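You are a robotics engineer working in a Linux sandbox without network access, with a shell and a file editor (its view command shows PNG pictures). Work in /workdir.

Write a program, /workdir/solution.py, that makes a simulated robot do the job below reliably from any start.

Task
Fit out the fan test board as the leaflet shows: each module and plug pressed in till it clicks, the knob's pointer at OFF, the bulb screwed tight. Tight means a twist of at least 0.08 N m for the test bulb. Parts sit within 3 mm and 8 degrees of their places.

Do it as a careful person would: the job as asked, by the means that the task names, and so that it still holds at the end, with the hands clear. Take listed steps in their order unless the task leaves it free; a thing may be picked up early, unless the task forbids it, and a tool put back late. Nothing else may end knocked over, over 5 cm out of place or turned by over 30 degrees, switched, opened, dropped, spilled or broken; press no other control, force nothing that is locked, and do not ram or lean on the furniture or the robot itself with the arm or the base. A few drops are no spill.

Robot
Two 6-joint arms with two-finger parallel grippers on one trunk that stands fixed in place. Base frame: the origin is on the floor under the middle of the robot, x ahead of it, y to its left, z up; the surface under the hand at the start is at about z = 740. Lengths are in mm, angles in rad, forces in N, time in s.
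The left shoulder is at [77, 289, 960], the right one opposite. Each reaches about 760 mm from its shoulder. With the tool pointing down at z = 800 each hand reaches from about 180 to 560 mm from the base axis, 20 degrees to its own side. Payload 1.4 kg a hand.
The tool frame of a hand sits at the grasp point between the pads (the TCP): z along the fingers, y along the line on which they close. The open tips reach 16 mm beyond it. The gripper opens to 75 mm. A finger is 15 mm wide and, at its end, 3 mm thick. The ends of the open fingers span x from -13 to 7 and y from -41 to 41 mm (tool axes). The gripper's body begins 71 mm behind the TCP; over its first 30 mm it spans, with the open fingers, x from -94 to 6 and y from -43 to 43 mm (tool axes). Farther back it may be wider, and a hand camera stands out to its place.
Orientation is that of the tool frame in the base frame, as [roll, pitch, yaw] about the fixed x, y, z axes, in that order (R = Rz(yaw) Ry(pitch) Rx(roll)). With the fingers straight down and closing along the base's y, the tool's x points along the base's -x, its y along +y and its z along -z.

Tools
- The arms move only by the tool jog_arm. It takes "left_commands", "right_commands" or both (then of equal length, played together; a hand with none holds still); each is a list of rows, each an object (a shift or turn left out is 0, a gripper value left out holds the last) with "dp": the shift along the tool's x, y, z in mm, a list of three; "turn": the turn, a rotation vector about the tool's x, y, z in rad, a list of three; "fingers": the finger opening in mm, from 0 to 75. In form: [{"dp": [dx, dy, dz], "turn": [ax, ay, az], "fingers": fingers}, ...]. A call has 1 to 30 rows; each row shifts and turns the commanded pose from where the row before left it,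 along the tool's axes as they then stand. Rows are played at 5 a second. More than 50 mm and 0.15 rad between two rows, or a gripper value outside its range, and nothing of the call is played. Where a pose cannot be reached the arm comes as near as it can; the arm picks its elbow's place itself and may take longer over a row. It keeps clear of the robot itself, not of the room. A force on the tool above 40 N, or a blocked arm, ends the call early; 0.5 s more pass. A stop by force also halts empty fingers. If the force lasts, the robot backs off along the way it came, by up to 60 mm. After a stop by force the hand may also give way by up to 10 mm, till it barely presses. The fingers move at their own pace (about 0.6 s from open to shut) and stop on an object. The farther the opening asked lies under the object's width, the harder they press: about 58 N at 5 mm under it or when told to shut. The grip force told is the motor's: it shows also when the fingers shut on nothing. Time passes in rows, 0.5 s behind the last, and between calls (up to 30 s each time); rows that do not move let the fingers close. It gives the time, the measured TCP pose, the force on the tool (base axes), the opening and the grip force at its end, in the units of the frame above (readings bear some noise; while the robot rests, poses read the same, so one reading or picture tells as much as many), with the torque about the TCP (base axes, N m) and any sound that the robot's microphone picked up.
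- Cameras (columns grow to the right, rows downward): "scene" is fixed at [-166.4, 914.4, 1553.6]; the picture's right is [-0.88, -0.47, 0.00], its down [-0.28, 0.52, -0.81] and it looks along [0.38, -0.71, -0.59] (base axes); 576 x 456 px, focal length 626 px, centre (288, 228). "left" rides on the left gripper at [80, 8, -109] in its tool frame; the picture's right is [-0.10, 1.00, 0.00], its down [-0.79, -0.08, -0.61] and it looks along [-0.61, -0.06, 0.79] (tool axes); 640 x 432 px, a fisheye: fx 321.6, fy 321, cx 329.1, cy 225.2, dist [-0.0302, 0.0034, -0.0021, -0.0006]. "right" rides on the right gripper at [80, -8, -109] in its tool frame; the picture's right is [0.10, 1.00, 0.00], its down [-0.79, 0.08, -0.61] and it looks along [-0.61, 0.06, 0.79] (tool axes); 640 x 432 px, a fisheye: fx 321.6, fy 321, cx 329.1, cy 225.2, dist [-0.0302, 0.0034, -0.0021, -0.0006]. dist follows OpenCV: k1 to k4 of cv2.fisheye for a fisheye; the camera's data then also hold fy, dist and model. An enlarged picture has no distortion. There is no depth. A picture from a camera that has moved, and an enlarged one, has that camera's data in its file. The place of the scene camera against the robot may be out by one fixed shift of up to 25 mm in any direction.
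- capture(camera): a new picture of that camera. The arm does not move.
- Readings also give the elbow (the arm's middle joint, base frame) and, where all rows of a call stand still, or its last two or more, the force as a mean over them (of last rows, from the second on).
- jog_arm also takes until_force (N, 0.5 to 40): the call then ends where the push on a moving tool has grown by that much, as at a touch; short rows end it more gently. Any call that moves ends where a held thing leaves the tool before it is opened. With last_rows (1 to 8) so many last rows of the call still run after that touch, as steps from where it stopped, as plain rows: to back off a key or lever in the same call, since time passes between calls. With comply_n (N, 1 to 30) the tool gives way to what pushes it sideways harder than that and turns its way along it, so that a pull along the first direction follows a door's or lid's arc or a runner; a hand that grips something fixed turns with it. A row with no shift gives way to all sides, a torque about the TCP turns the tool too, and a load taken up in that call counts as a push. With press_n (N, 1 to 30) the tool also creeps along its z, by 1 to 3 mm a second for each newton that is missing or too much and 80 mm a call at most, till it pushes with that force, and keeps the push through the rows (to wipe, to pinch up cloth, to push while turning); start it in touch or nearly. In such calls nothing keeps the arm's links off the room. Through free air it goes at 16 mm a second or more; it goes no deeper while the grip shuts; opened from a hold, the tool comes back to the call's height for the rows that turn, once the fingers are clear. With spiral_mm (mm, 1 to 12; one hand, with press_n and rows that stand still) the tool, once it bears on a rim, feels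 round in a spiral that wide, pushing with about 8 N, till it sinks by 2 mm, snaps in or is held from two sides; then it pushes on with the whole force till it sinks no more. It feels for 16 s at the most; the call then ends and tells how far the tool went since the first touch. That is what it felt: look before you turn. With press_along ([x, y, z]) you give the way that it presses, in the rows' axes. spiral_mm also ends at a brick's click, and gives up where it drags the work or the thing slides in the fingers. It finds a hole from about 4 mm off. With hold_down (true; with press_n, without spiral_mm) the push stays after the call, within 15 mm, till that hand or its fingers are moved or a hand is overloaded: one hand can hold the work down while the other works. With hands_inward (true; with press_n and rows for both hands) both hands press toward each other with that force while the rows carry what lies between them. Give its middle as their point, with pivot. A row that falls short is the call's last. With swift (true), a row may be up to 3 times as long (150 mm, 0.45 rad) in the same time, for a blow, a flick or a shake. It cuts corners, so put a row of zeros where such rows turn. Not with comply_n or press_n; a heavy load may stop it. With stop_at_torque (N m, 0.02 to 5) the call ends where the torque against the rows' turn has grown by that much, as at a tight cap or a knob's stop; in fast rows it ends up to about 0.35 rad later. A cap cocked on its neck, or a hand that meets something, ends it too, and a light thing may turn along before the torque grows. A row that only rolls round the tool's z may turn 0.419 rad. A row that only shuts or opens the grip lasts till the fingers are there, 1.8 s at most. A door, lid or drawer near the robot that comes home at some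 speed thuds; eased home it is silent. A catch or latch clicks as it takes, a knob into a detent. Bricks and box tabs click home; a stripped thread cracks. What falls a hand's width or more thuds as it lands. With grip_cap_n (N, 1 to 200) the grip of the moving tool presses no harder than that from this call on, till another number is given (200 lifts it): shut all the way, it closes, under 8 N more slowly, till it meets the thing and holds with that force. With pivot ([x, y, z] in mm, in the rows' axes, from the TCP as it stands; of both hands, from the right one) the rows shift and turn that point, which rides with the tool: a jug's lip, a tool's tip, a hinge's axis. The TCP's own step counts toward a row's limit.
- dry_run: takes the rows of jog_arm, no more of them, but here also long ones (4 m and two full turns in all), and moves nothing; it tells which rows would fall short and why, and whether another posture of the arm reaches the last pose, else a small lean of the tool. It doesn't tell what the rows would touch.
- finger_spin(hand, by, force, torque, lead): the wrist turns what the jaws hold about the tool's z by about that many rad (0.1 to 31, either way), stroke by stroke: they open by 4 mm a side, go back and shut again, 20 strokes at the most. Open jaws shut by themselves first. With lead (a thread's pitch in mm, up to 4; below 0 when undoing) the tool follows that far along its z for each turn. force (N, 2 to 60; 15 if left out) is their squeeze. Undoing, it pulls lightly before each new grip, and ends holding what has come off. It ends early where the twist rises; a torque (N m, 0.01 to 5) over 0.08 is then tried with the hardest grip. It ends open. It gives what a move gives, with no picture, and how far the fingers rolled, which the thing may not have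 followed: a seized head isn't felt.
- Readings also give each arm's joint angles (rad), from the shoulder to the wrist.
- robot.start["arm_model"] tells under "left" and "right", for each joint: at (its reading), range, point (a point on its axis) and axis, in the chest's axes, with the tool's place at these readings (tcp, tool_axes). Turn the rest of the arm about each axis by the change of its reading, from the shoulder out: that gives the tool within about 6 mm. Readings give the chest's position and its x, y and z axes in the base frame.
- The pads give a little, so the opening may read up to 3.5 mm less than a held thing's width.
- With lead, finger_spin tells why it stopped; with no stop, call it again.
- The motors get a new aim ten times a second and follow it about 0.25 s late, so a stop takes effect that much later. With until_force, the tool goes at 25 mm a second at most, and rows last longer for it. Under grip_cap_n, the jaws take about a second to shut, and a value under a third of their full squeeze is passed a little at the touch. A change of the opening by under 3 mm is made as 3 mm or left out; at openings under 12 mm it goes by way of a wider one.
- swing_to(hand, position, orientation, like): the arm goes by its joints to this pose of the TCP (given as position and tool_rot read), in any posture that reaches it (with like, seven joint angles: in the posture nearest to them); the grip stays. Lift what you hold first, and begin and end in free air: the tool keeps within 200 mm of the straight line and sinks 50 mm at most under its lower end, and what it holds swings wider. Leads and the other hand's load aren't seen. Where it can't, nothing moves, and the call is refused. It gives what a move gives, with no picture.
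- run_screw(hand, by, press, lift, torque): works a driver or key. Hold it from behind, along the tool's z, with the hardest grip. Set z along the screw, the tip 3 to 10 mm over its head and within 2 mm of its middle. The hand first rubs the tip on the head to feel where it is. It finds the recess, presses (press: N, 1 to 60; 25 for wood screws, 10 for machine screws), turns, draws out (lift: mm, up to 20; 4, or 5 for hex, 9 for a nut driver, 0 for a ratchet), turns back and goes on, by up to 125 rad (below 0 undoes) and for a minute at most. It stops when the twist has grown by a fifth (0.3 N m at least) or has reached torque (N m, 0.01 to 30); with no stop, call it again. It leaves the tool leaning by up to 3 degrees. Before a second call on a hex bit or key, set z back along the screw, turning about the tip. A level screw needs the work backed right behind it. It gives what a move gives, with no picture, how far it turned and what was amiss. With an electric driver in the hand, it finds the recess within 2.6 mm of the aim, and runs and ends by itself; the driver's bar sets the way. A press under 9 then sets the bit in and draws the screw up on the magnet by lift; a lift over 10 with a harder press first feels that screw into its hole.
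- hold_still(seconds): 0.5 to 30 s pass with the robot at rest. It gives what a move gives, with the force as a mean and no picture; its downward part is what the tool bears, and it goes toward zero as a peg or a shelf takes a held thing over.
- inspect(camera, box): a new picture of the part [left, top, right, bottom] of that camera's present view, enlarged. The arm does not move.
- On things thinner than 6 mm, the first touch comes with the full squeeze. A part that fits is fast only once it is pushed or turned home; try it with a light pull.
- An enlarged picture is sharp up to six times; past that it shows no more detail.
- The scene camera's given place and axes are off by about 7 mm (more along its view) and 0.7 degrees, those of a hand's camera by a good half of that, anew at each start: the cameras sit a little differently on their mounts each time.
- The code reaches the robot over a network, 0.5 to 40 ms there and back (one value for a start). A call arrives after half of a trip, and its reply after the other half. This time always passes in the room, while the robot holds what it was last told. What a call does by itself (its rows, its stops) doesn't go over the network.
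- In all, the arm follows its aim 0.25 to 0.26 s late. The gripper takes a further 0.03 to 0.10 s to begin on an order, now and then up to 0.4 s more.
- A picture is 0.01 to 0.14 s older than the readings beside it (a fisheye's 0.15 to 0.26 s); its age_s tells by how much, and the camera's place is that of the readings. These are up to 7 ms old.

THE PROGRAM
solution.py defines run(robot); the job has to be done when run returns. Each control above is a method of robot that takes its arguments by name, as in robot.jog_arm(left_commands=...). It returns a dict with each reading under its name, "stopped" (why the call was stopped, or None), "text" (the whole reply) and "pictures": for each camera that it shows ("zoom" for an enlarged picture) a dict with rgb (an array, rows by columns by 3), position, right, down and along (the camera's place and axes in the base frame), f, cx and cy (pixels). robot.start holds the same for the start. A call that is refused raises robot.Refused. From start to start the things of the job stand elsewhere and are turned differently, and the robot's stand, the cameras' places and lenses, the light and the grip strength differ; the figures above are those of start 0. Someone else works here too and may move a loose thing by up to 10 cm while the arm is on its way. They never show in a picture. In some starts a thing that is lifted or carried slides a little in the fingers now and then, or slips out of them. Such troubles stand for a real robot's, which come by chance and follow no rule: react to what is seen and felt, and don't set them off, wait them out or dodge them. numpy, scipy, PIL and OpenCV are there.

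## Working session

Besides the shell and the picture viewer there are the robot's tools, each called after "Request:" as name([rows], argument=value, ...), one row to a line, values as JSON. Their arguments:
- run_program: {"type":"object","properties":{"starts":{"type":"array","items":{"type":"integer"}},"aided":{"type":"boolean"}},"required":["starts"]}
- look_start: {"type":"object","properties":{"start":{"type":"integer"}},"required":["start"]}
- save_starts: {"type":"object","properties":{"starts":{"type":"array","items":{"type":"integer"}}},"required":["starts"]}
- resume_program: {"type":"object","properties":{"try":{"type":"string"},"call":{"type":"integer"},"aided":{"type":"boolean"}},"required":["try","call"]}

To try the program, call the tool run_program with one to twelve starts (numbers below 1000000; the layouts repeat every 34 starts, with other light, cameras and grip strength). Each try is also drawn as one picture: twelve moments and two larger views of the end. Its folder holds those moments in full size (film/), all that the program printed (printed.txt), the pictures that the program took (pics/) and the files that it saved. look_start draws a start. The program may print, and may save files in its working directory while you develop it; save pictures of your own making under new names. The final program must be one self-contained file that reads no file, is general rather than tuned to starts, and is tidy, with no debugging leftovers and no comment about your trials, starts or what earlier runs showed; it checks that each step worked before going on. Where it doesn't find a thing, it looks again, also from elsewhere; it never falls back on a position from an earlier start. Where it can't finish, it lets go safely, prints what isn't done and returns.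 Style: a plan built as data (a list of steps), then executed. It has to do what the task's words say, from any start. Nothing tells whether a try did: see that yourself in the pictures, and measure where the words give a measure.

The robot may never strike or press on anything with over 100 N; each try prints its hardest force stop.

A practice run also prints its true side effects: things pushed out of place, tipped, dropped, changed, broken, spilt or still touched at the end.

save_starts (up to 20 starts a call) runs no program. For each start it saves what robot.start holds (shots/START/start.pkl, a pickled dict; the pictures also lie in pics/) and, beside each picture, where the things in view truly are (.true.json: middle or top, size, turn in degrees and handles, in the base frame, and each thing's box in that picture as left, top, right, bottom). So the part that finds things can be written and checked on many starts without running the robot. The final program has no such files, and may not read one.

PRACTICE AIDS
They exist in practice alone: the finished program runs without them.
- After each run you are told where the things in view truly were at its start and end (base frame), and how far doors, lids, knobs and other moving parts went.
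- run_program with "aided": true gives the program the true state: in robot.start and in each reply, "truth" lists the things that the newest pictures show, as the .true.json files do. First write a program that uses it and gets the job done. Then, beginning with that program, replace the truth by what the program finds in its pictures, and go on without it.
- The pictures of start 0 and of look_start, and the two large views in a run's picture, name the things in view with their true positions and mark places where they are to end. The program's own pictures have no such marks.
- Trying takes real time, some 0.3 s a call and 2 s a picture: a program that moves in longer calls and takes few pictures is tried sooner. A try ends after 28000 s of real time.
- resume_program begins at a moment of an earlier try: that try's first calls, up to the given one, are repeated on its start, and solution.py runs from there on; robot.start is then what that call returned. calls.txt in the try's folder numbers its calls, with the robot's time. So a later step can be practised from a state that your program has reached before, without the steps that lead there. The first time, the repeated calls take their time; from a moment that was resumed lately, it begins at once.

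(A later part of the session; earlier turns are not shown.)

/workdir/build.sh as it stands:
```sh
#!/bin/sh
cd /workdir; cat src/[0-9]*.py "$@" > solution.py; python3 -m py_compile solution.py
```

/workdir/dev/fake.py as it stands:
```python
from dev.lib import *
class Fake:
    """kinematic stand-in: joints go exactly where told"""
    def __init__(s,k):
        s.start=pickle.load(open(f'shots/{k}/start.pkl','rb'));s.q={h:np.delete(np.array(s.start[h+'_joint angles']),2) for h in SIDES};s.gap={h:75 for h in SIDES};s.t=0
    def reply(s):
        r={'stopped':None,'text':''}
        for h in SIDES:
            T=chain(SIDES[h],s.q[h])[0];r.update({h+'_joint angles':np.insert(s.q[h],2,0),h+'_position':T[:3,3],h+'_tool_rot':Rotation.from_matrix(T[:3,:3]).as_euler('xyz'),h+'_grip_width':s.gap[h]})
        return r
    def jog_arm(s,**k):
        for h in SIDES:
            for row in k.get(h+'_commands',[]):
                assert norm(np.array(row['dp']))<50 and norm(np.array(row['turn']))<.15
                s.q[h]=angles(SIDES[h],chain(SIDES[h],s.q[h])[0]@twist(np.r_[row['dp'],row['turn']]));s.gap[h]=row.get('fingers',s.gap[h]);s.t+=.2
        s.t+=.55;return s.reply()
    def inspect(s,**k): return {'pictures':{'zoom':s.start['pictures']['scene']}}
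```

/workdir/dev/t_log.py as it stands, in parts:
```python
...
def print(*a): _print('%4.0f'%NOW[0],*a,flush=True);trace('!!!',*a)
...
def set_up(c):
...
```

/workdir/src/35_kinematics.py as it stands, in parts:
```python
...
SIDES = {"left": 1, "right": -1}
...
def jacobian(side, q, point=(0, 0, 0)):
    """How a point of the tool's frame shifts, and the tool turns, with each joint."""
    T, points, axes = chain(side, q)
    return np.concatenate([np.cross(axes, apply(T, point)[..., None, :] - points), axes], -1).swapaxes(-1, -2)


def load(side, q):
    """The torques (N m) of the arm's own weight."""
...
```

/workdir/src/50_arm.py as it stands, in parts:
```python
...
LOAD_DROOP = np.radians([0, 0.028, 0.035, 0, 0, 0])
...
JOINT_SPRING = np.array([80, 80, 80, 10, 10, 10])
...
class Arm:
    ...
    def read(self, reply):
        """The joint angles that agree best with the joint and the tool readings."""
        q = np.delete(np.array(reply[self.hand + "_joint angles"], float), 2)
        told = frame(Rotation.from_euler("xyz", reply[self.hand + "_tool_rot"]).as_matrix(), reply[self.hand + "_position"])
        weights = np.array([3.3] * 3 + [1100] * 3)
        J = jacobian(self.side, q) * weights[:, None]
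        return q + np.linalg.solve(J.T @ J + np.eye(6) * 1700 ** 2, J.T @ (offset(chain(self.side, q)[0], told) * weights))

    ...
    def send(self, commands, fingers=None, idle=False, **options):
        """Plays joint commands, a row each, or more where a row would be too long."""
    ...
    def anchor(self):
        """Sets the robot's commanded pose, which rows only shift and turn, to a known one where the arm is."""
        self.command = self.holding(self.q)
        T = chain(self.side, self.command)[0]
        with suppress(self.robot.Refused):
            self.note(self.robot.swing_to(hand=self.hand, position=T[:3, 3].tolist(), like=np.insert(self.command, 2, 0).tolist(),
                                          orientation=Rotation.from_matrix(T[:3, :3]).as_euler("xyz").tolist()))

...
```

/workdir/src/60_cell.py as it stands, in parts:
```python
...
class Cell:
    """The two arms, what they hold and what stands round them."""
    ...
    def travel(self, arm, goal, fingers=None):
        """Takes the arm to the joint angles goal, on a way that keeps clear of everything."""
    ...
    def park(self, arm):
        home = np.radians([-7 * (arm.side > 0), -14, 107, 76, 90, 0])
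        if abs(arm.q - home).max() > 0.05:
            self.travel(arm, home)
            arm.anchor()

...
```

```bash
cd /workdir; python3 - <<'EOF'
from dev.lib import *
np.set_printoptions(precision=1)
for run,t0 in (('022_start14',1030),('022_start3',1280)):
    L=pickle.load(open(f'runs/{run}/log.pkl','rb'));prev=0;pg=0
    for c in L['calls']:
        r=c['reply'];h=c['hand'];s=SIDES[h];q=np.delete(r[h+'_joint angles'],2)
        if t0<r['time_s']<1600 and r['time_s']-prev>4 and h=='left':
            print(r['time_s'],h[0],np.degrees(q).round(),np.degrees(c['cmd']-(q-LOAD_DROOP*load(s,q)))[:4],r[h+'_grip_width'])
        prev=r['time_s']
L=pickle.load(open('runs/026_start3/log.pkl','rb'))
for c in L['calls'][-6:]:
    r=c['reply'];h=c['hand'];s=SIDES[h];q=np.delete(r[h+'_joint angles'],2);J=jacobian(s,q,(0,0,50))[2]/1000
    print(r['time_s'],np.degrees(q).round(),np.degrees(J/JOINT_SPRING*33),r[h+'_wrist_force'])
EOF
```

```text
1044.1 l [ 11.  54.  57.  41.  84. -12.] [-0.3  4.   0.1  3.6] 43.0
1049.2 l [  9.  61.  41.  56.  70. -44.] [-0.1  0.  -0.  -0.1] 43.0
1060.1 l [ 18.  51.  46.  55. 117.  40.] [ 0.3  0.3 -0.5 -0.1] 61.0
1083.8 l [12. 45. 77. 20. 88. -2.] [-0.2  4.2 -0.8  5.7] 43.2
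1089.5 l [  8.  51.  64.  35.  65. -36.] [-0.2  0.1 -0.5  0.4] 43.2
1097.0 l [ 18.  51.  62.  37. 116.  40.] [ 0.2 -0.  -0.3  0. ] 58.1
1107.9 l [12. 43. 79. 18. 89. -2.] [-0.2  3.   1.3  3. ] 43.4
1113.6 l [  7.  50.  66.  33.  65. -37.] [-0.2 -0.1  0.1 -0.2] 43.4
1121.1 l [ 18.  52.  62.  37. 118.  40.] [ 0.2 -0.3  0.1 -0. ] 58.3
1131.8 l [12. 43. 79. 18. 90. -2.] [-0.3  0.6  1.6  2.6] 43.6
1137.8 l [  8.  50.  67.  32.  66. -37.] [-0.2 -0.1  0.1 -0.2] 43.6
1145.2 l [ 18.  52.  62.  38. 118.  41.] [ 0.2 -0.1  0.2 -0.5] 58.5
1158.3 l [12. 43. 79. 17. 90. -2.] [-0.3 -1.5  1.3 -0.6] 43.4
1163.9 l [  8.  49.  68.  30.  66. -37.] [-0.3  0.  -0.2  0.3] 43.4
1171.3 l [ 19.  52.  63.  37. 118.  40.] [-0.  -0.3  0.  -0. ] 58.3
1186.8 l [13. 44. 79. 18. 90. -2.] [-0.5 -0.8  1.  -0.6] 43.6
1192.3 l [  8.  50.  67.  32.  67. -37.] [-0.3  0.1  0.  -0.4] 43.6
1199.8 l [ 19.  52.  62.  38. 118.  40.] [ 0.  -0.2  0.4 -0.7] 58.5
1212.9 l [12. 44. 79. 17. 90. -2.] [-0.3 -1.5  1.  -0.7] 43.4
1218.4 l [  8.  49.  68.  31.  66. -37.] [-0.2  0.2 -0.6  0.2] 43.4
1225.9 l [ 18.  52.  62.  37. 118.  40.] [ 0.2 -0.1  0.2 -0.6] 58.3
1239.0 l [13. 43. 81. 16. 91. -3.] [-0.6 -1.4  0.8 -0.4] 43.4
1244.5 l [  7.  48.  70.  29.  66. -37.] [-0.3  0.3 -0.7  0.5] 43.4
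1252.0 l [ 19.  51.  63.  37. 119.  40.] [-0.   0.3 -0.5 -0.2] 58.3
1267.0 l [12. 45. 76. 21. 89. -2.] [-0.5  2.5 -1.3  2.4] 43.6
1272.5 l [  7.  52.  63.  36.  66. -37.] [-0.3  0.4 -1.   0.5] 43.6
1280.0 l [ 18.  51.  64.  37. 115.  40.] [ 0.1  0.7 -1.   0.1] 58.5
1293.0 l [12. 43. 80. 17. 90. -1.] [-0.4  3.  -2.   1.1] 43.6
1298.5 l [  7.  49.  68.  31.  66. -36.] [-0.2  0.7 -1.3  0.4] 43.4
1306.0 l [ 18.  51.  65.  36. 117.  40.] [ 0.2  0.6 -1.   0.1] 58.3
1318.3 l [12. 44. 79. 18. 90. -1.] [-0.5  2.8 -0.6 -0.4] 43.4
1323.8 l [  7.  50.  68.  32.  67. -36.] [-0.1  0.8 -1.4  0.3] 43.4
1331.3 l [ 18.  51.  64.  37. 117.  40.] [ 0.3  0.7 -1.  -0.1] 58.3
1344.6 l [12. 43. 80. 17. 89. -1.] [-0.3  3.3 -2.1  1.7] 43.6
1350.2 l [  7.  49.  69.  31.  66. -36.] [-0.   1.1 -1.8  0.4] 43.6
1357.6 l [ 18.  50.  66.  34. 118.  40.] [ 0.1  1.3 -2.   0.7] 58.5
1398.3 l [12. 43. 82. 15. 88. -1.] [-0.5  3.7 -2.7  3.2] 43.2
1403.8 l [  6.  49.  69.  31.  64. -36.] [-0.1  1.4 -2.2  0.6] 43.2
1411.3 l [ 18.  49.  68.  32. 117.  39.] [ 0.2  1.1 -1.4 -0.1] 58.1
1451.7 l [12. 44. 80. 17. 88. -1.] [-0.3  3.9 -3.1  3.2] 43.7
1457.2 l [  7.  50.  67.  32.  65. -36.] [-0.1  1.7 -2.6  1.1] 43.6
1464.7 l [ 18.  50.  67.  34. 117.  40.] [ 0.1  1.3 -1.8 -0. ] 58.7
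1485.0 l [12. 41. 84. 15. 89. -2.] [-0.4  4.2 -3.1 -1.1] 41.9
1490.5 l [  6.  47.  71.  32.  65. -37.] [ 0.3  1.6 -1.6 -2.5] 34.7
1498.0 l [ 19.  48.  68.  34. 119.  40.] [-0.1  1.4 -1.8  0.3] 49.9
1522.0 l [12. 42. 82. 18. 87. -2.] [-0.5  4.  -2.   0.3] 40.3
1527.7 l [  6.  49.  68.  35.  64. -37.] [-0.1  0.3 -0.3  0.1] 29.2
1535.6 l [ 18.  51.  47.  54. 117.  39.] [ 0.3 -0.5  0.8 -0.5] 60.1
1558.2 l [12. 45. 77. 19. 89. -1.] [-0.4  1.9 -0.2  3.4] 43.2
1563.7 l [  8.  51.  65.  34.  67. -36.] [-0.3 -0.   0.1  0.2] 43.2
1571.2 l [ 18.  53.  61.  37. 116.  39.] [ 0.3 -0.1  0.1  0.1] 58.1
1582.0 l [12. 45. 79. 17. 90. -1.] [-0.5  0.2  1.1 -0.2] 43.4
1587.5 l [  7.  50.  67.  32.  66. -37.] [-0.3 -0.3  0.4  0. ] 43.4
1595.0 l [ 18.  52.  62.  36. 118.  40.] [ 0.1 -0.3  0.6  0.1] 58.3
1294.8 l [ 35.  56.  31.  65. 123.  37.] [ 0.2 -0.3 -0.4 -0.8] 61.0
1313.4 l [28. 45. 80. 14. 90. -4.] [-0.4  4.1  0.4  2.5] 43.2
1319.1 l [ 22.  52.  65.  31.  61. -37.] [-0.2 -0.4  0.9 -1.8] 43.2
1326.3 l [ 35.  54.  61.  35. 124.  36.] [ 0.3 -0.1  0.4  0.1] 58.2
1340.3 l [28. 46. 78. 17. 89. -4.] [-0.5  4.1  0.4  4.4] 43.0
1346.0 l [ 22.  54.  62.  34.  62. -38.] [-0.1 -0.2  0.5 -1.1] 43.0
1353.5 l [ 34.  54.  60.  37. 121.  37.] [ 0.4 -0.2  0.8 -0.3] 58.2
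1364.3 l [28. 45. 81. 13. 90. -4.] [-0.4  1.2  1.4 -0.7] 43.5
1369.8 l [ 22.  52.  67.  29.  62. -37.] [-0.  -0.   0.2 -0.5] 43.5
1377.3 l [ 35.  54.  61.  35. 124.  37.] [ 0.3  0.   0.4 -0.1] 58.4
1390.5 l [28. 45. 80. 14. 90. -4.] [-0.4  2.2 -0.4 -0.9] 43.0
1396.0 l [ 22.  52.  66.  30.  62. -37.] [-0.  -0.1  0.3 -0.8] 43.0
1403.5 l [ 35.  54.  61.  35. 123.  37.] [ 0.3 -0.1  0.5 -0.1] 58.2
1418.7 l [28. 45. 80. 14. 90. -4.] [-0.4  1.9  1.7 -0.9] 43.5
1424.2 l [ 22.  52.  66.  30.  62. -37.] [-0.  -0.3  0.7 -1. ] 43.5
1431.6 l [ 35.  54.  61.  36. 123.  37.] [ 0.4 -0.   0.4 -0.2] 58.4
1446.0 l [28. 45. 81. 14. 90. -3.] [-0.3  0.2  1.7 -1.1] 43.5
1451.5 l [ 22.  52.  67.  29.  62. -36.] [-0.1 -0.   0.4 -0.6] 43.5
1458.9 l [ 35.  54.  61.  36. 123.  37.] [ 0.3 -0.3  1.  -0.6] 58.4
1476.3 l [27. 46. 78. 16. 89. -3.] [-0.4  2.1 -0.2  1.2] 43.2
1481.8 l [ 22.  54.  63.  33.  62. -37.] [-0.1 -0.1  0.2 -0.3] 43.2
1489.2 l [ 34.  54.  61.  36. 121.  37.] [ 0.3 -0.1  0.9 -0.8] 58.2
1503.4 l [28. 45. 82. 12. 90. -4.] [-0.4 -0.4  1.7 -0.8] 43.5
1508.9 l [ 22.  52.  68.  28.  62. -37.] [-0.1 -0.1  0.3 -0.3] 43.5
1516.3 l [ 35.  54.  62.  35. 124.  37.] [ 0.3 -0.2  1.  -0.7] 58.4
1530.3 l [27. 47. 78. 16. 89. -3.] [-0.4  2.2 -0.1  1. ] 43.5
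1535.8 l [ 22.  54.  62.  34.  63. -36.] [-0.1 -0.3  0.9 -0.9] 43.7
1543.3 l [ 35.  54.  61.  36. 121.  37.] [ 0.2 -0.1  0.6 -0.4] 58.7
1556.4 l [27. 47. 78. 16. 89. -2.] [-0.3  2.  -0.2  1.7] 43.2
1561.9 l [ 22.  54.  62.  34.  63. -36.] [-0.2 -0.2  0.7 -0.6] 43.2
1569.4 l [ 34.  54.  61.  36. 121.  37.] [ 0.4 -0.2  1.3 -1.1] 58.2
1586.9 l [28. 46. 78. 16. 89. -2.] [-0.3  1.9 -0.   1.1] 43.2
1592.4 l [ 22.  53.  64.  32.  63. -36.] [ 0.1 -0.1  0.5 -0.7] 43.2
1599.8 l [ 35.  54.  60.  36. 122.  37.] [ 0.4 -0.1  1.  -0.8] 58.2
20.8 [  8.  45.  79.  20. 102.  19.] [  0.  -13.2  -8.8 -25.6   4.6   0.3] [1.5, 0.3, -0.7]
23.7 [  8.  49.  82.  12. 102.  19.] [  0.  -13.3  -8.6 -26.3   4.5   0.4] [-1.8, -0.9, 0.1]
26.3 [  8.  49.  83.  13. 102.  19.] [  0.  -13.2  -8.5 -25.6   4.6   0.3] [1.3, 0.2, -0.3]
29.6 [  8.  49.  83.  13. 102.  19.] [  0.  -13.2  -8.5 -25.4   4.6   0.3] [0.8, -0.6, -0.3]
31.6 [  8.  49.  83.  13. 102.  19.] [  0.  -13.1  -8.4 -24.9   4.5   0.3] [-0.3, -0.7, 2.7]
32.4 [  8.  49.  83.  13. 102.  19.] [  0.  -13.1  -8.4 -25.2   4.5   0.3] [0.5, -0.1, -0.8]
```

```bash
cd /workdir; grep -n "carry\|bulb r\|bulb l" runs/022_start3/trace.txt | tail -12 | cut -c1-120; python3 -m dev.s3 022_start3 905 957 | cut -c1-130
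```

```text
676:1630 carry ['enter inf', 'hand_over 4.3']
681:1655 carry ['enter 0.4']
730:1734 carry ['enter 0.2']
780:1806 carry ['enter inf', 'hand_over 4.3']
785:1835 carry ['enter 0.7']
799:1856 carry ['enter 3.7']
813:1874 carry ['enter 6.7', 'hand_over inf', 'put_down inf']
827:1893 carry ['enter 9.7', 'hand_over inf', 'put_down inf']
846:1916 carry ['enter 12.7', 'hand_over inf', 'put_down inf']
865:1941 carry ['enter 15.7', 'hand_over inf', 'put_down inf']
879:1959 carry ['enter 18.7', 'hand_over inf', 'put_down inf']
893:1979 carry ['enter 21.7', 'hand_over inf', 'put_down inf']
906.2 r [ 35.  55.  53.  35. 100.  20.] lead [-0.2 -0.9  0.3 -0.3  0.1 -0.1] [560.  32. 875.] [-5. -4. -2.] 43.0 
907.7 r [ 35.  55.  52.  36. 100.  20.] lead [-0.2 -0.8  0.8 -0.8 -0.1  0.1] [560.  32. 877.] [-7. -5. -1.] 43.0 
909.2 r [ 35.  56.  51.  37. 100.  20.] lead [-0.2 -1.2  1.  -1.   0.  -0.1] [560.  32. 874.] [-4. -2. -1.] 43.0 
910.3 r [ 35.  56.  50.  38. 100.  20.] lead [-0.1 -0.9  1.2 -1.4  0.  -0.1] [560.  32. 880.] [-7. -5. -3.] 43.0 
914.5 r [35. 55. 53. 35. 98. 18.] lead [-0.4 -1.1  0.8 -0.5  0.2  0. ] [560.  33. 876.] [-3. -2. -1.] 43.0 
916.0 r [35. 55. 52. 36. 99. 18.] lead [-0.2 -0.8  0.6 -0.9 -0.1 -0.1] [559.  30. 876.] [-8. -5. -2.] 43.0 
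917.5 r [35. 56. 52. 36. 99. 19.] lead [-0.2 -0.8  0.2 -0.8 -0.1 -0.1] [559.  30. 875.] [-6. -5. -3.] 43.0 
919.0 r [35. 56. 51. 37. 99. 19.] lead [-0.2 -1.   0.4 -1.   0.1 -0. ] [559.  30. 874.] [-7. -4. -2.] 43.0 
920.6 r [35. 56. 51. 37. 99. 19.] lead [-0.2 -0.9  0.6 -0.6  0.   0. ] [560.  31. 876.] [-8. -6. -2.] 43.0 
924.9 r [35. 55. 54. 34. 98. 18.] lead [-0.3 -1.   0.8 -0.5  0.  -0. ] [560.  33. 877.] [-4. -3. -1.] 43.0 
926.4 r [35. 55. 53. 35. 98. 18.] lead [-0.3 -0.7  0.4 -1.   0.2 -0.1] [558.  32. 877.] [-8. -4. -2.] 43.0 
927.9 r [35. 55. 52. 35. 98. 18.] lead [-0.3 -1.   0.6 -0.6 -0.1 -0.1] [560.  32. 876.] [-2. -2. -1.] 43.0 
929.5 r [35. 55. 52. 36. 98. 18.] lead [-0.3 -0.7  0.6 -1.2  0.1 -0.2] [558.  32. 878.] [-3. -2. -1.] 43.0 
931.0 r [35. 56. 51. 36. 99. 18.] lead [-0.3 -0.9  0.5 -0.7 -0.2 -0.1] [560.  32. 876.] [-2. -1. -1.] 43.0 
935.1 r [35. 54. 54. 34. 98. 17.] lead [-0.3 -1.   0.6 -0.4 -0.2 -0.1] [559.  32. 876.] [-3. -2. -2.] 43.0 
936.6 r [35. 55. 54. 35. 98. 17.] lead [-0.2 -0.9  0.3 -1.1 -0.1 -0.1] [557.  30. 874.] [-2. -1. -1.] 43.0 
938.1 r [35. 55. 54. 34. 98. 17.] lead [-0.2 -1.   0.  -0.2  0.  -0. ] [558.  32. 873.] [-5. -4. -3.] 43.0 
939.2 r [35. 55. 54. 35. 98. 17.] lead [-0.2 -0.9  0.3 -0.7  0.  -0.1] [558.  31. 873.] [-6. -3. -3.] 43.0 
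940.4 r [35. 55. 53. 35. 98. 17.] lead [-0.2 -0.9  0.4 -0.7 -0.1 -0.1] [559.  32. 876.] [-2. -2. -2.] 43.0 
944.4 r [35. 54. 54. 34. 97. 17.] lead [-0.4 -1.   0.8 -0.7  0.2 -0. ] [559.  33. 876.] [-3. -2. -1.] 43.0 
945.9 r [35. 55. 54. 35. 98. 17.] lead [-0.3 -1.1  0.5 -1.2  0.  -0.1] [557.  30. 872.] [-6. -4. -3.] 43.0 
947.0 r [35. 55. 54. 35. 98. 17.] lead [-0.3 -0.9  0.  -0.6 -0.  -0.1] [558.  31. 873.] [-3. -1. -1.] 43.0 
951.0 r [35. 55. 54. 35. 98. 17.] lead [-0.3 -0.9  0.1 -0.8  0.  -0.1] [557.  30. 873.] [-6. -4. -2.] 43.0 
952.5 r [34. 55. 53. 35. 98. 17.] lead [-0.1 -0.5  0.7 -0.6  0.  -0.1] [559.  32. 874.] [-7. -5. -2.] 43.0 
953.6 r [35. 56. 53. 37. 98. 17.] lead [-0.   1.9  1.8  2.2 -0.5 -0. ] [552.  29. 867.] [-6. -4.  3.] 43.0 
954.7 r [35. 56. 53. 37. 98. 17.] lead [-0.2  4.5  3.3  7.  -1.  -0.1] [550.  29. 864.] [-4. -3.  9.] 43.0 
956.0 r [35. 56. 53. 36. 98. 17.] lead [-0.1 -1.1  0.2 -0.5 -0.1 -0.2] [552.  31. 869.] [-4. -3. -2.] 43.0 
```

```bash
cd /workdir; cat > dev/t_x12.py <<'EOF'
USE_CACHE=True
def _run(robot):
    cell=Cell(robot);set_up(cell);arm,R=cell.arms;cell.park(R)
    q0=np.radians([18,40,66,46,100,20]);cell.travel(arm,q0,60);arm.anchor()
    def pos(r): return np.array(r['left_position']),np.degrees(r['left_tool_rot'])
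    def meas(tag):
        out=[]
        for s in (1,-1):
            d=s*np.radians([5,-6,-6,6,6,6])
            arm.send([q0+d*k for k in (.5,1,1,.8,.6,.4,.3,.2,.1,0,0)]);out.append(arm.read(arm.reply))
        e=np.mean(out,0)-q0
        print(tag,np.degrees(e).round(2).tolist(),(jacobian(1,q0)@e)[:3].round(1))
    meas('first');meas('again')
    for k in range(4): robot.jog_arm(left_commands=[{'dp':[.04,.04,0],'turn':[0,0,.0004]}]*30)
    meas('tiny rows (4.8 4.8 mm, 2.7 deg)');arm.anchor();meas('anchored')
    for k in range(4): robot.jog_arm(left_commands=[{'dp':[1.04,0,0],'turn':[0,0,.0104]},{'dp':[-1,0,0],'turn':[0,0,-.01]}]*15)
    meas('odd rows (2.4 mm, 1.4 deg)');arm.anchor();meas('anchored')
    for k in range(30): robot.jog_arm(left_commands=[{'dp':[0,0,0]}])
    meas('30 still');arm.anchor()
    for k in range(15):
        robot.jog_arm(left_commands=[{'dp':[10,0,0]}]);robot.jog_arm(left_commands=[{'dp':[-10,0,0]}])
    meas('30 to and fro');arm.anchor()
    for k in range(10): arm.send([q0+np.radians([10,-10,15,10,20,30])]);arm.send([q0+np.radians([-5,-10,15,-10,20,30])]);arm.send([q0])
    meas('10 loops');arm.anchor();meas('anchored')
    cell.park(arm)
EOF
./build.sh dev/t_log.py dev/t_x12.py
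```

```text
(no output)
```

Request:
run_program(starts=[14])

```text
start 14: the program ran to its end; ended at 214 s after 131 calls; force stops 0; side effects: none; picture: runs/027_start14/film.png
truly, at the start (base frame, mm): bulb holder middle [574.0, 347.0, 763.0], turned 31.0 degrees; capacitor socket middle [467.0, 292.0, 753.0], turned -169.0 degrees; two-pin socket middle [360.0, 85.0, 753.0], turned -52.0 degrees; three-pin socket middle [437.0, 384.0, 753.0], turned -157.0 degrees; main switch middle [408.0, 175.0, 755.0], turned 57.0 degrees; fuse base middle [380.0, 300.0, 753.0], turned -117.0 degrees; pilot lamp middle [521.0, -353.0, 756.0], turned 133.0 degrees; rocker switch middle [670.0, 189.0, 755.0], turned -156.0 degrees; rocker switch middle [442.0, -6.0, 755.0], turned 153.0 degrees; rocker switch middle [423.0, -87.0, 755.0], turned -158.0 degrees; fan regulator middle [438.0, 96.0, 759.0], turned -176.0 degrees; test bulb middle [777.0, -190.0, 776.0], turned -133.0 degrees; fuse carrier middle [483.0, -234.0, 749.0], turned 113.0 degrees; regulator knob middle [428.0, -239.0, 749.0], turned 126.0 degrees; test capacitor middle [565.0, -315.0, 752.0], turned -87.0 degrees; test capacitor middle [418.0, -198.0, 752.0], turned 175.0 degrees
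truly, at the end (base frame, mm): bulb holder middle [574.0, 347.0, 763.0], turned 31.0 degrees; capacitor socket middle [467.0, 292.0, 753.0], turned -169.0 degrees; two-pin socket middle [360.0, 85.0, 753.0], turned -52.0 degrees; three-pin socket middle [437.0, 384.0, 753.0], turned -157.0 degrees; main switch middle [408.0, 175.0, 755.0], turned 57.0 degrees; fuse base middle [380.0, 300.0, 753.0], turned -117.0 degrees; pilot lamp middle [521.0, -353.0, 756.0], turned 133.0 degrees; rocker switch middle [670.0, 189.0, 755.0], turned -156.0 degrees; rocker switch middle [442.0, -6.0, 755.0], turned 153.0 degrees; rocker switch middle [423.0, -87.0, 755.0], turned -158.0 degrees; fan regulator middle [438.0, 96.0, 759.0], turned -176.0 degrees; test bulb middle [777.0, -190.0, 776.0], turned -133.0 degrees; fuse carrier middle [483.0, -234.0, 749.0], turned 113.0 degrees; regulator knob middle [428.0, -239.0, 749.0], turned 126.0 degrees; test capacitor middle [565.0, -315.0, 752.0], turned -87.0 degrees; test capacitor middle [418.0, -198.0, 752.0], turned 175.0 degrees
  14 first [-0.07, 0.2, 0.36, -0.05, -0.2, 0.15] [-1.4  0.4 -3.7]
  19 again [0.04, 0.22, 0.55, -0.3, 0.01, 0.16] [-1.3 -0.1 -4.6]
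  51 tiny rows (4.8 4.8 mm, 2.7 deg) [0.22, 0.19, 0.76, -0.35, -0.05, -2.05] [-2.5  0.1 -5.6]
  58 anchored [0.04, 0.09, 0.51, -0.2, -0.04, 0.1] [-1.5 -0.1 -3.5]
  89 odd rows (2.4 mm, 1.4 deg) [0.22, 0.41, 0.02, -0.1, 0.12, -1.53] [-0.5 -0.4 -3.5]
  96 anchored [0.05, 0.21, 0.45, -0.23, -0.06, -0.0] [-1.2 -0.2 -4.1]
 123 30 still [0.09, 0.34, 0.13, 0.05, 0.05, 0.2] [-1.1 -0.5 -3.7]
 152 30 to and fro [0.05, 0.09, 0.47, -0.18, 0.01, 0.0] [-1.4  0.  -3.2]
 203 10 loops [0.15, 1.09, -0.97, 0.78, 0.1, 0.26] [-0.1 -1.3 -4.9]
 210 anchored [-0.0, 0.34, 0.16, 0.02, -0.11, 0.01] [-1.  0. -4.]
 214 cpu 1
```

```bash
cd /workdir; ./snap.sh before_round >/dev/null; cat src/10_geom.py; grep -n "heard" src/*.py dev/t_log.py dev/fake.py | cut -c1-150
```

```text
# ---------------------------------------------------------------- rigid motions, one or many at a time

def norm(v):
    return np.sqrt(np.square(v).sum(-1))


def unit(v):
    return v / np.maximum(norm(v)[..., None], 1e-12)


def about(axis, angle):
    R, i, j = np.zeros(np.shape(angle) + (3, 3)), (axis + 1) % 3, (axis + 2) % 3
    R[..., axis, axis] = 1
    R[..., i, i] = R[..., j, j] = np.cos(angle)
    R[..., j, i] = np.sin(angle)
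    R[..., i, j] = -R[..., j, i]
    return R


rx, ry, rz = (partial(about, axis) for axis in range(3))


def frame(R=np.eye(3), p=(0, 0, 0)):
    T = np.zeros(np.broadcast_shapes(np.shape(R)[:-2], np.shape(p)[:-1]) + (4, 4))
    T[..., :3, :3], T[..., :3, 3], T[..., 3, 3] = R, p, 1
    return T


def shift(x=0, y=0, z=0):
    return frame(p=np.stack(np.broadcast_arrays(x, y, z), -1))


def inv(T):
    R = T[..., :3, :3].swapaxes(-1, -2)
    return frame(R, -(R @ T[..., :3, 3:])[..., 0])


def apply(T, points):
    return np.asarray(points) @ T[..., :3, :3].swapaxes(-1, -2) + (T[..., :3, 3] if np.ndim(points) == 1 else T[..., None, :3, 3])


def turn(vector):
    return Rotation.from_rotvec(np.array(vector, float)).as_matrix()


def turn_of(R):
    return Rotation.from_matrix(np.array(R)).as_rotvec()


def twist(x):
    """The motion made of a shift x[:3] and a rotation vector x[3:]."""
    return frame(turn(x[..., 3:]), x[..., :3])


def twist_of(T):
    return np.concatenate([T[..., :3, 3], turn_of(T[..., :3, :3])], -1)


def offset(now, goal):
    """The shift and the turn, along the base's axes, from one pose to another."""
    return np.r_[goal[:3, 3] - now[:3, 3], turn_of(goal[:3, :3] @ now[:3, :3].T)]


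def between(start, goal, shares):
    step = np.multiply.outer(shares, offset(start, goal))
    return frame(turn(step[..., 3:]) @ start[:3, :3], start[:3, 3] + step[..., :3])


def adjoint(T):
    """Carries small twists from the frame T into the frame that T is given in."""
    R, (x, y, z) = T[:3, :3], T[:3, 3]
    A = np.zeros((6, 6))
    A[:3, :3] = A[3:, 3:] = R
    A[:3, 3:] = np.array([[0, -z, y], [z, 0, -x], [-y, x, 0]]) @ R
    return A


def stiffness(mm, degrees):
    """Information matrix of a pose that is known to so many mm and degrees along its axes."""
    return np.diag(1 / np.r_[np.broadcast_to(mm, 3), np.radians(np.broadcast_to(degrees, 3))] ** 2)


def wrap(a):
    return (a + np.pi) % (2 * np.pi) - np.pi


def heading(v):
    return np.arctan2(v[..., 1], v[..., 0])


def grid(*axes):
    return np.stack(np.meshgrid(*axes, indexing="ij"), -1).reshape(-1, len(axes)).astype(float)


src/50_arm.py:29:        self.part, self.held, self.pinched, self.strikes, self.heard = None, np.eye(4), 0.0, 0, []
src/50_arm.py:46:        if reply.get("heard"):
src/50_arm.py:47:            self.heard.append(reply["heard"])
src/77_fit.py:13:    if lead > 100 and not arm.heard:
src/77_fit.py:16:        trace("thrust", lead, arm.reply["stopped"], arm.heard)  #dev
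src/77_fit.py:63:        arm.heard.clear()
src/77_fit.py:94:    """Whether the last that was heard of the part was its snapping in."""
src/77_fit.py:95:    words = " ".join(arm.heard)
src/77_fit.py:107:        arm.heard.clear()
src/77_fit.py:112:            arm.heard.clear()
src/77_fit.py:114:            trace("F", force, deg6(offset(goal, arm.tool @ aim)), arm.heard)  #dev
src/77_fit.py:132:    trace("stroke", 5 * len(path) - 5, deg6(offset(path[-1], arm.tool)) if len(path) else "", arm.heard)  #dev
dev/t_log.py:24:    if reply.get('heard') and reply['heard']!='snap': trace('HEARD',reply['heard'])
```

```bash
cd /workdir; cat src/47_find.py; cat dev/fake.py | head -60
```

```text
# ---------------------------------------------------------------- finding parts in pictures

def level_prior(shape, pose, mm, degrees):
    """Information on a shape's pose whose middle is known to so many mm and degrees along the base's axes."""
    A = adjoint(frame(pose[:3, :3]) @ frame(p=-shape.centre))
    return A.T @ stiffness(mm, degrees) @ A


def ridges(view, k):
    """How much of an edge lies near each pixel of a level, for eight directions, with a border of 64 pixels."""
    if k not in view.maps:
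        gx, gy = (cv2.Sobel(view.level(k), cv2.CV_32F, *axes, scale=1 / 8) for axes in ((1, 0), (0, 1)))
        a, b = (gx * gx - gy * gy).sum(2), 2 * (gx * gy).sum(2)
        power = np.hypot(a, b) + 1e-6
        sharp = power / (power + (0.022 * (view.level(k)[..., 0] + 14)) ** 2) * np.sqrt(power / cv2.dilate(power, np.ones((5, 5))))
        maps = []
        for angle in np.arange(8) * np.pi / 4:
            ridge = cv2.dilate(sharp * np.maximum((a * math.cos(angle) + b * math.sin(angle)) / power, 0) ** 2, np.ones((3, 3)))
            maps.append(np.pad(cv2.GaussianBlur(ridge, (0, 0), 0.8) - 0.5 * cv2.blur(ridge, (19, 19)), 64))
        view.maps[k] = np.float32(maps)
    return view.maps[k]


def tints(view):
    """Hue and brightness against the table near by, at half the size."""
    if "tints" not in view.maps:
        rgb = cv2.pyrDown(view.rgb.astype(np.float32)) / view.white + 1
        bright = rgb.mean(2, keepdims=True)
        wood = np.exp(-np.square((rgb / bright - TABLE_HUE) / 0.05).sum(2, keepdims=True)) + 1e-4
        coarse = cv2.GaussianBlur(cv2.resize(np.dstack([bright * wood, wood]), (40, 40), interpolation=cv2.INTER_AREA), (0, 0), 5)
        light = cv2.resize(coarse[..., 0] / coarse[..., 1], rgb.shape[1::-1])
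        view.maps["tints"] = np.float32(np.dstack([rgb / bright, np.log(bright[..., 0] / light)]))
    return view.maps["tints"]


@cache
def core(shape):
    """Points well inside a shape."""
    points = grid(*np.linspace(shape.low, shape.high, 11).T)
    points = points[shape.distance(points) < -3.5]
    return points[np.linspace(0, len(points) - 1, 40).astype(int)]


def colour_match(view, kind, pose):
    """From 0 to 1, how well the picture has the kind's colour where the part would be."""
    uv = np.clip(view.pixels(apply(pose, core(SHAPES[kind]))), 0, view.size - 1).astype(int) // 2
    seen, colour = tints(view)[uv[:, 1], uv[:, 0]], np.array(LOOKS[kind][0])
    hue = colour[:3] - 1
    share = np.clip((seen[:, :3] - 1) @ hue / (hue @ hue), 0.65, 1.4)
    astray = norm(seen[:, :3] - 1 - share[:, None] * hue) / (0.055 + 0.13 * norm(hue))
    lighter = seen[:, 3] - math.log(colour[3])
    dark = np.where(lighter > 0, lighter / (0.22 if colour[3] > 0.85 else 0.4), lighter / (0.3 if colour[3] > 0.85 else 0.9))
    return np.sort(np.exp(-0.5 * (astray ** 2 + dark ** 2)))[16:].mean()


@cache
def outline(shape, direction):
    """A few edge samples that show from a direction."""
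    index = shape.seen_from(shape.centre + 350 * unit(np.array(direction, float)))[0]
    total = np.cumsum(shape.weights[index])
    return index[np.searchsorted(total, (np.arange(64) + 0.5) / 64 * total[-1])]


def slide(view, shape, poses, reach):
    """Shifts each pose, level and by up to reach mm, to where its edges lie best; gives the scores and the poses."""
    middles = apply(poses, shape.centre)
    scale = view.f / norm(middles[0] - view.eye)
    k = int(np.clip(round(math.log2(scale / 0.85)), 0, 3))
    index = np.array([outline(shape, tuple(d)) for d in np.rint(4 * unit(apply(inv(poses), view.eye) - shape.centre)).tolist()])
    uv, ahead = (view.pixels(apply(poses, shape.points[index] + s * shape.tangents[index])) / 2 ** k for s in (0, 1))
    maps = ridges(view, k)
    height, width = maps.shape[1:]
    span = min(int(reach * scale / 2 ** k), 30)
    offsets = grid(*[np.arange(-span, span + 1, 2)] * 2).astype(int)
    cells = np.clip(np.rint(uv) + 64, 31, [width - 32, height - 32]).astype(int)
    slants = (np.rint(heading(ahead - uv) / (np.pi / 8)).astype(int) + 4) % 8
    scores = maps.take(((slants * height + cells[..., 1]) * width + cells[..., 0])[..., None] + offsets @ [1, width]).mean(1)
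    moved = view.ground(view.pixels(middles) + offsets[scores.argmax(1)] * 2 ** k, middles[:, 2:])
    return scores.max(1), frame(p=moved - middles) @ poses


def lies(kind, usual):
    """The ways in which a part may lie: the usual ones, or all of them."""
    poses = rests(kind)
    if kind == "capacitor":
        poses = [*poses, *[shift(z=20) @ frame(ry(a)) @ frame(p=-SHAPES[kind].centre) for a in (0.85, 2.2)]]
    return poses[:2 if kind in ("bulb", "capacitor", "fuse carrier") else 1] if usual else poses


def guesses(view, kinds, uv, floor, usual):
    """The kinds and poses that may explain what shows round a pixel, the likeliest first."""
    found = []
    for kind in kinds:
        shape = SHAPES[kind]
        for rest in lies(kind, usual):
            upright = abs(rest[2, 2]) > 0.99
            count = 1 if upright and not LOOKS[kind][1] else 26 // (LOOKS[kind][1] if upright else 1)
            place = view.ground(uv, floor + apply(rest, shape.centre)[2]) * [1, 1, 0] + floor * UP
            scores, poses = slide(view, shape, frame(rz(np.arange(count) * np.pi / 13), place) @ rest, 0.8 * shape.radius + 3)
            pose = poses[scores.argmax()]
            found.append((scores.max() * (0.25 + colour_match(view, kind, pose)), kind, pose))
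    return sorted(found, key=lambda guess: -guess[0])


def best_turn(views, kind, pose, prior, but=None):
    """The best fit among the turns of a part about its own axis that look nearly alike."""
    count = {"knob": 12, "capacitor": 6, "bulb": 1}.get(kind, 2 if LOOKS[kind][1] == 1 else 1)
    turns = frame(rz(np.arange(count) * 2 * np.pi / max(LOOKS[kind][1], 1) / count))
    return max((fit_shape(views, SHAPES[kind], pose @ T, adjoint(T).T @ prior @ adjoint(T), 2.5, but=but) for T in turns),
               key=lambda fit: fit.score)


def recognise(view, kinds, uv, floor=TABLE, usual=True):
    """The merit, kind and pose of the part that shows round a pixel."""
    best = (0, None, None)
    ranked = guesses(view, kinds, uv, floor, usual)[:4]
    for rank, kind, pose in ranked:
        if rank > max(0.2, 0.62 * ranked[0][0]):
            shape = SHAPES[kind]
            fit = fit_shape([view], shape, pose, level_prior(shape, pose, (5, 5, 1.5), (4, 4, 12)), 4.5, most=120)
            merit = fit.score * (0.35 + 0.65 * colour_match(view, kind, fit.pose)) * min(1, fit.shown + 0.35)
            best = max(best, (merit * (shape.radius / 30) ** 0.15, kind, fit.pose), key=lambda entry: entry[0])
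    return best


def paint(mask, view, shape, pose):
    corners = apply(pose, shape.corners)
    if len(corners) <= 8:
        corners = np.linspace(corners[:, None], corners, 12).reshape(-1, 3)
    corners = corners[apply(inv(view.camera), corners)[:, 2] > 15]
    if len(corners) > 2:
        cv2.fillConvexPoly(mask, cv2.convexHull(np.int32(view.pixels(corners) / 2)), 1)


def spots(view, explained):
    """Pixels round which there are edges that none of the explained things account for."""
    mask = np.zeros(view.level(1).shape[:2], np.uint8)
    for thing in explained:
        paint(mask, view, thing.shape, thing.pose)
    edges = np.maximum(ridges(view, 1).max(0)[64:-64, 64:-64] - 0.3, 0) * (1 - cv2.dilate(mask, np.ones((7, 7))))
    size = view.f / (view.eye[2] - TABLE) / 2
    density = cv2.GaussianBlur(edges, (0, 0), 11 * size)
    peaks = (density == cv2.dilate(density, np.ones((int(16 * size) | 1,) * 2))) & (density > 0.025)
    return np.argwhere(peaks)[:, ::-1] * 2.0


def find_parts(views, wanted, board, known, usual=True):
    """Looks in the views for the wanted kinds, among all that the known things don't account for."""
    found, wanted = [], list(wanted)
    solid = [t for t in known if t.kind not in ("table", "wall", "beam")]
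    hidden = [t for t in solid if t.kind not in RACKS and (usual or t.kind != "board")]
    seeds = []
    for view in views:
        view.covers = [(t, -1.0) for t in solid]
        for uv in spots(view, [t for t, _ in view.hand] + hidden):
            place = view.ground(uv, TABLE + 15)
            on_table = apply(inv(board), place)[:2]
            if (on_table > TABLE_LOW - 25).all() and (on_table < TABLE_HIGH + 10).all():
                seeds.append((unit(view.eye - place)[2] * min(1, np.minimum(uv, view.size - uv).min() / 70), view, uv))
    seeds.sort(key=lambda seed: -seed[0])
    results = {}
    for least in (0.62, 0.52, 0.42):
        for n, (_, view, uv) in enumerate(seeds):
            if not wanted or any(t.shape.hides(apply(inv(t.pose), view.ground(uv[None], TABLE)), apply(inv(t.pose), view.eye), 3)[0] for t in found):
                continue
            if n not in results or results[n][0] > 0.3:
                floors = [TABLE] + [PLATE + 8] * int(not usual and BOARD_BOX.distance(apply(inv(board), view.ground(uv[None], PLATE)))[0] < 25)
                results[n] = max((recognise(view, sorted(set(wanted)), uv, floor, usual) for floor in floors), key=lambda entry: entry[0])
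            merit, kind, pose = results[n]
            if merit > least and clearance(apply(pose, core(SHAPES[kind])), 0, [t for t in solid + found if t.kind not in RACKS]) > -1:
                found.append(Thing(kind, best_turn([view], kind, pose, level_prior(SHAPES[kind], pose, 2, (6, 6, 12))).pose))
                found[-1].merit = merit
                wanted.remove(kind)
                for other in views:
                    other.covers.append((found[-1], 0.5))
    return found


def find_racks(views, board):
    """The two racks to the right of the board."""
    racks = []
    for kind, (place, shape) in RACKS.items():
        guess = board @ shift(*place, TABLE - PLATE)
        fits = []
        for view in sorted(views, key=lambda view: -view.edges(shape, guess, 40)[1] - unit(view.eye - guess[:3, 3])[2])[:3]:
            scores, poses = slide(view, shape, guess @ frame(rz(np.radians(np.arange(-9, 10, 1.5)))), 30)
            pose = poses[scores.argmax()]
            fits.append(fit_shape([view], shape, pose, stiffness((5, 5, 0.7), (0.5, 0.5, 3)), 4))
        fit = max(fits, key=lambda fit: fit.score * fit.shown)
        racks.append(Thing(kind, fit.pose, shape) if fit.score > 0.45 else Thing(kind, guess, shape, 15))
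    return racks


from dev.lib import *
class Fake:
    """kinematic stand-in: joints go exactly where told"""
    def __init__(s,k):
        s.start=pickle.load(open(f'shots/{k}/start.pkl','rb'));s.q={h:np.delete(np.array(s.start[h+'_joint angles']),2) for h in SIDES};s.gap={h:75 for h in SIDES};s.t=0
    def reply(s):
        r={'stopped':None,'text':''}
        for h in SIDES:
            T=chain(SIDES[h],s.q[h])[0];r.update({h+'_joint angles':np.insert(s.q[h],2,0),h+'_position':T[:3,3],h+'_tool_rot':Rotation.from_matrix(T[:3,:3]).as_euler('xyz'),h+'_grip_width':s.gap[h]})
        return r
    def jog_arm(s,**k):
        for h in SIDES:
            for row in k.get(h+'_commands',[]):
                assert norm(np.array(row['dp']))<50 and norm(np.array(row['turn']))<.15
                s.q[h]=angles(SIDES[h],chain(SIDES[h],s.q[h])[0]@twist(np.r_[row['dp'],row['turn']]));s.gap[h]=row.get('fingers',s.gap[h]);s.t+=.2
        s.t+=.55;return s.reply()
    def inspect(s,**k): return {'pictures':{'zoom':s.start['pictures']['scene']}}
```

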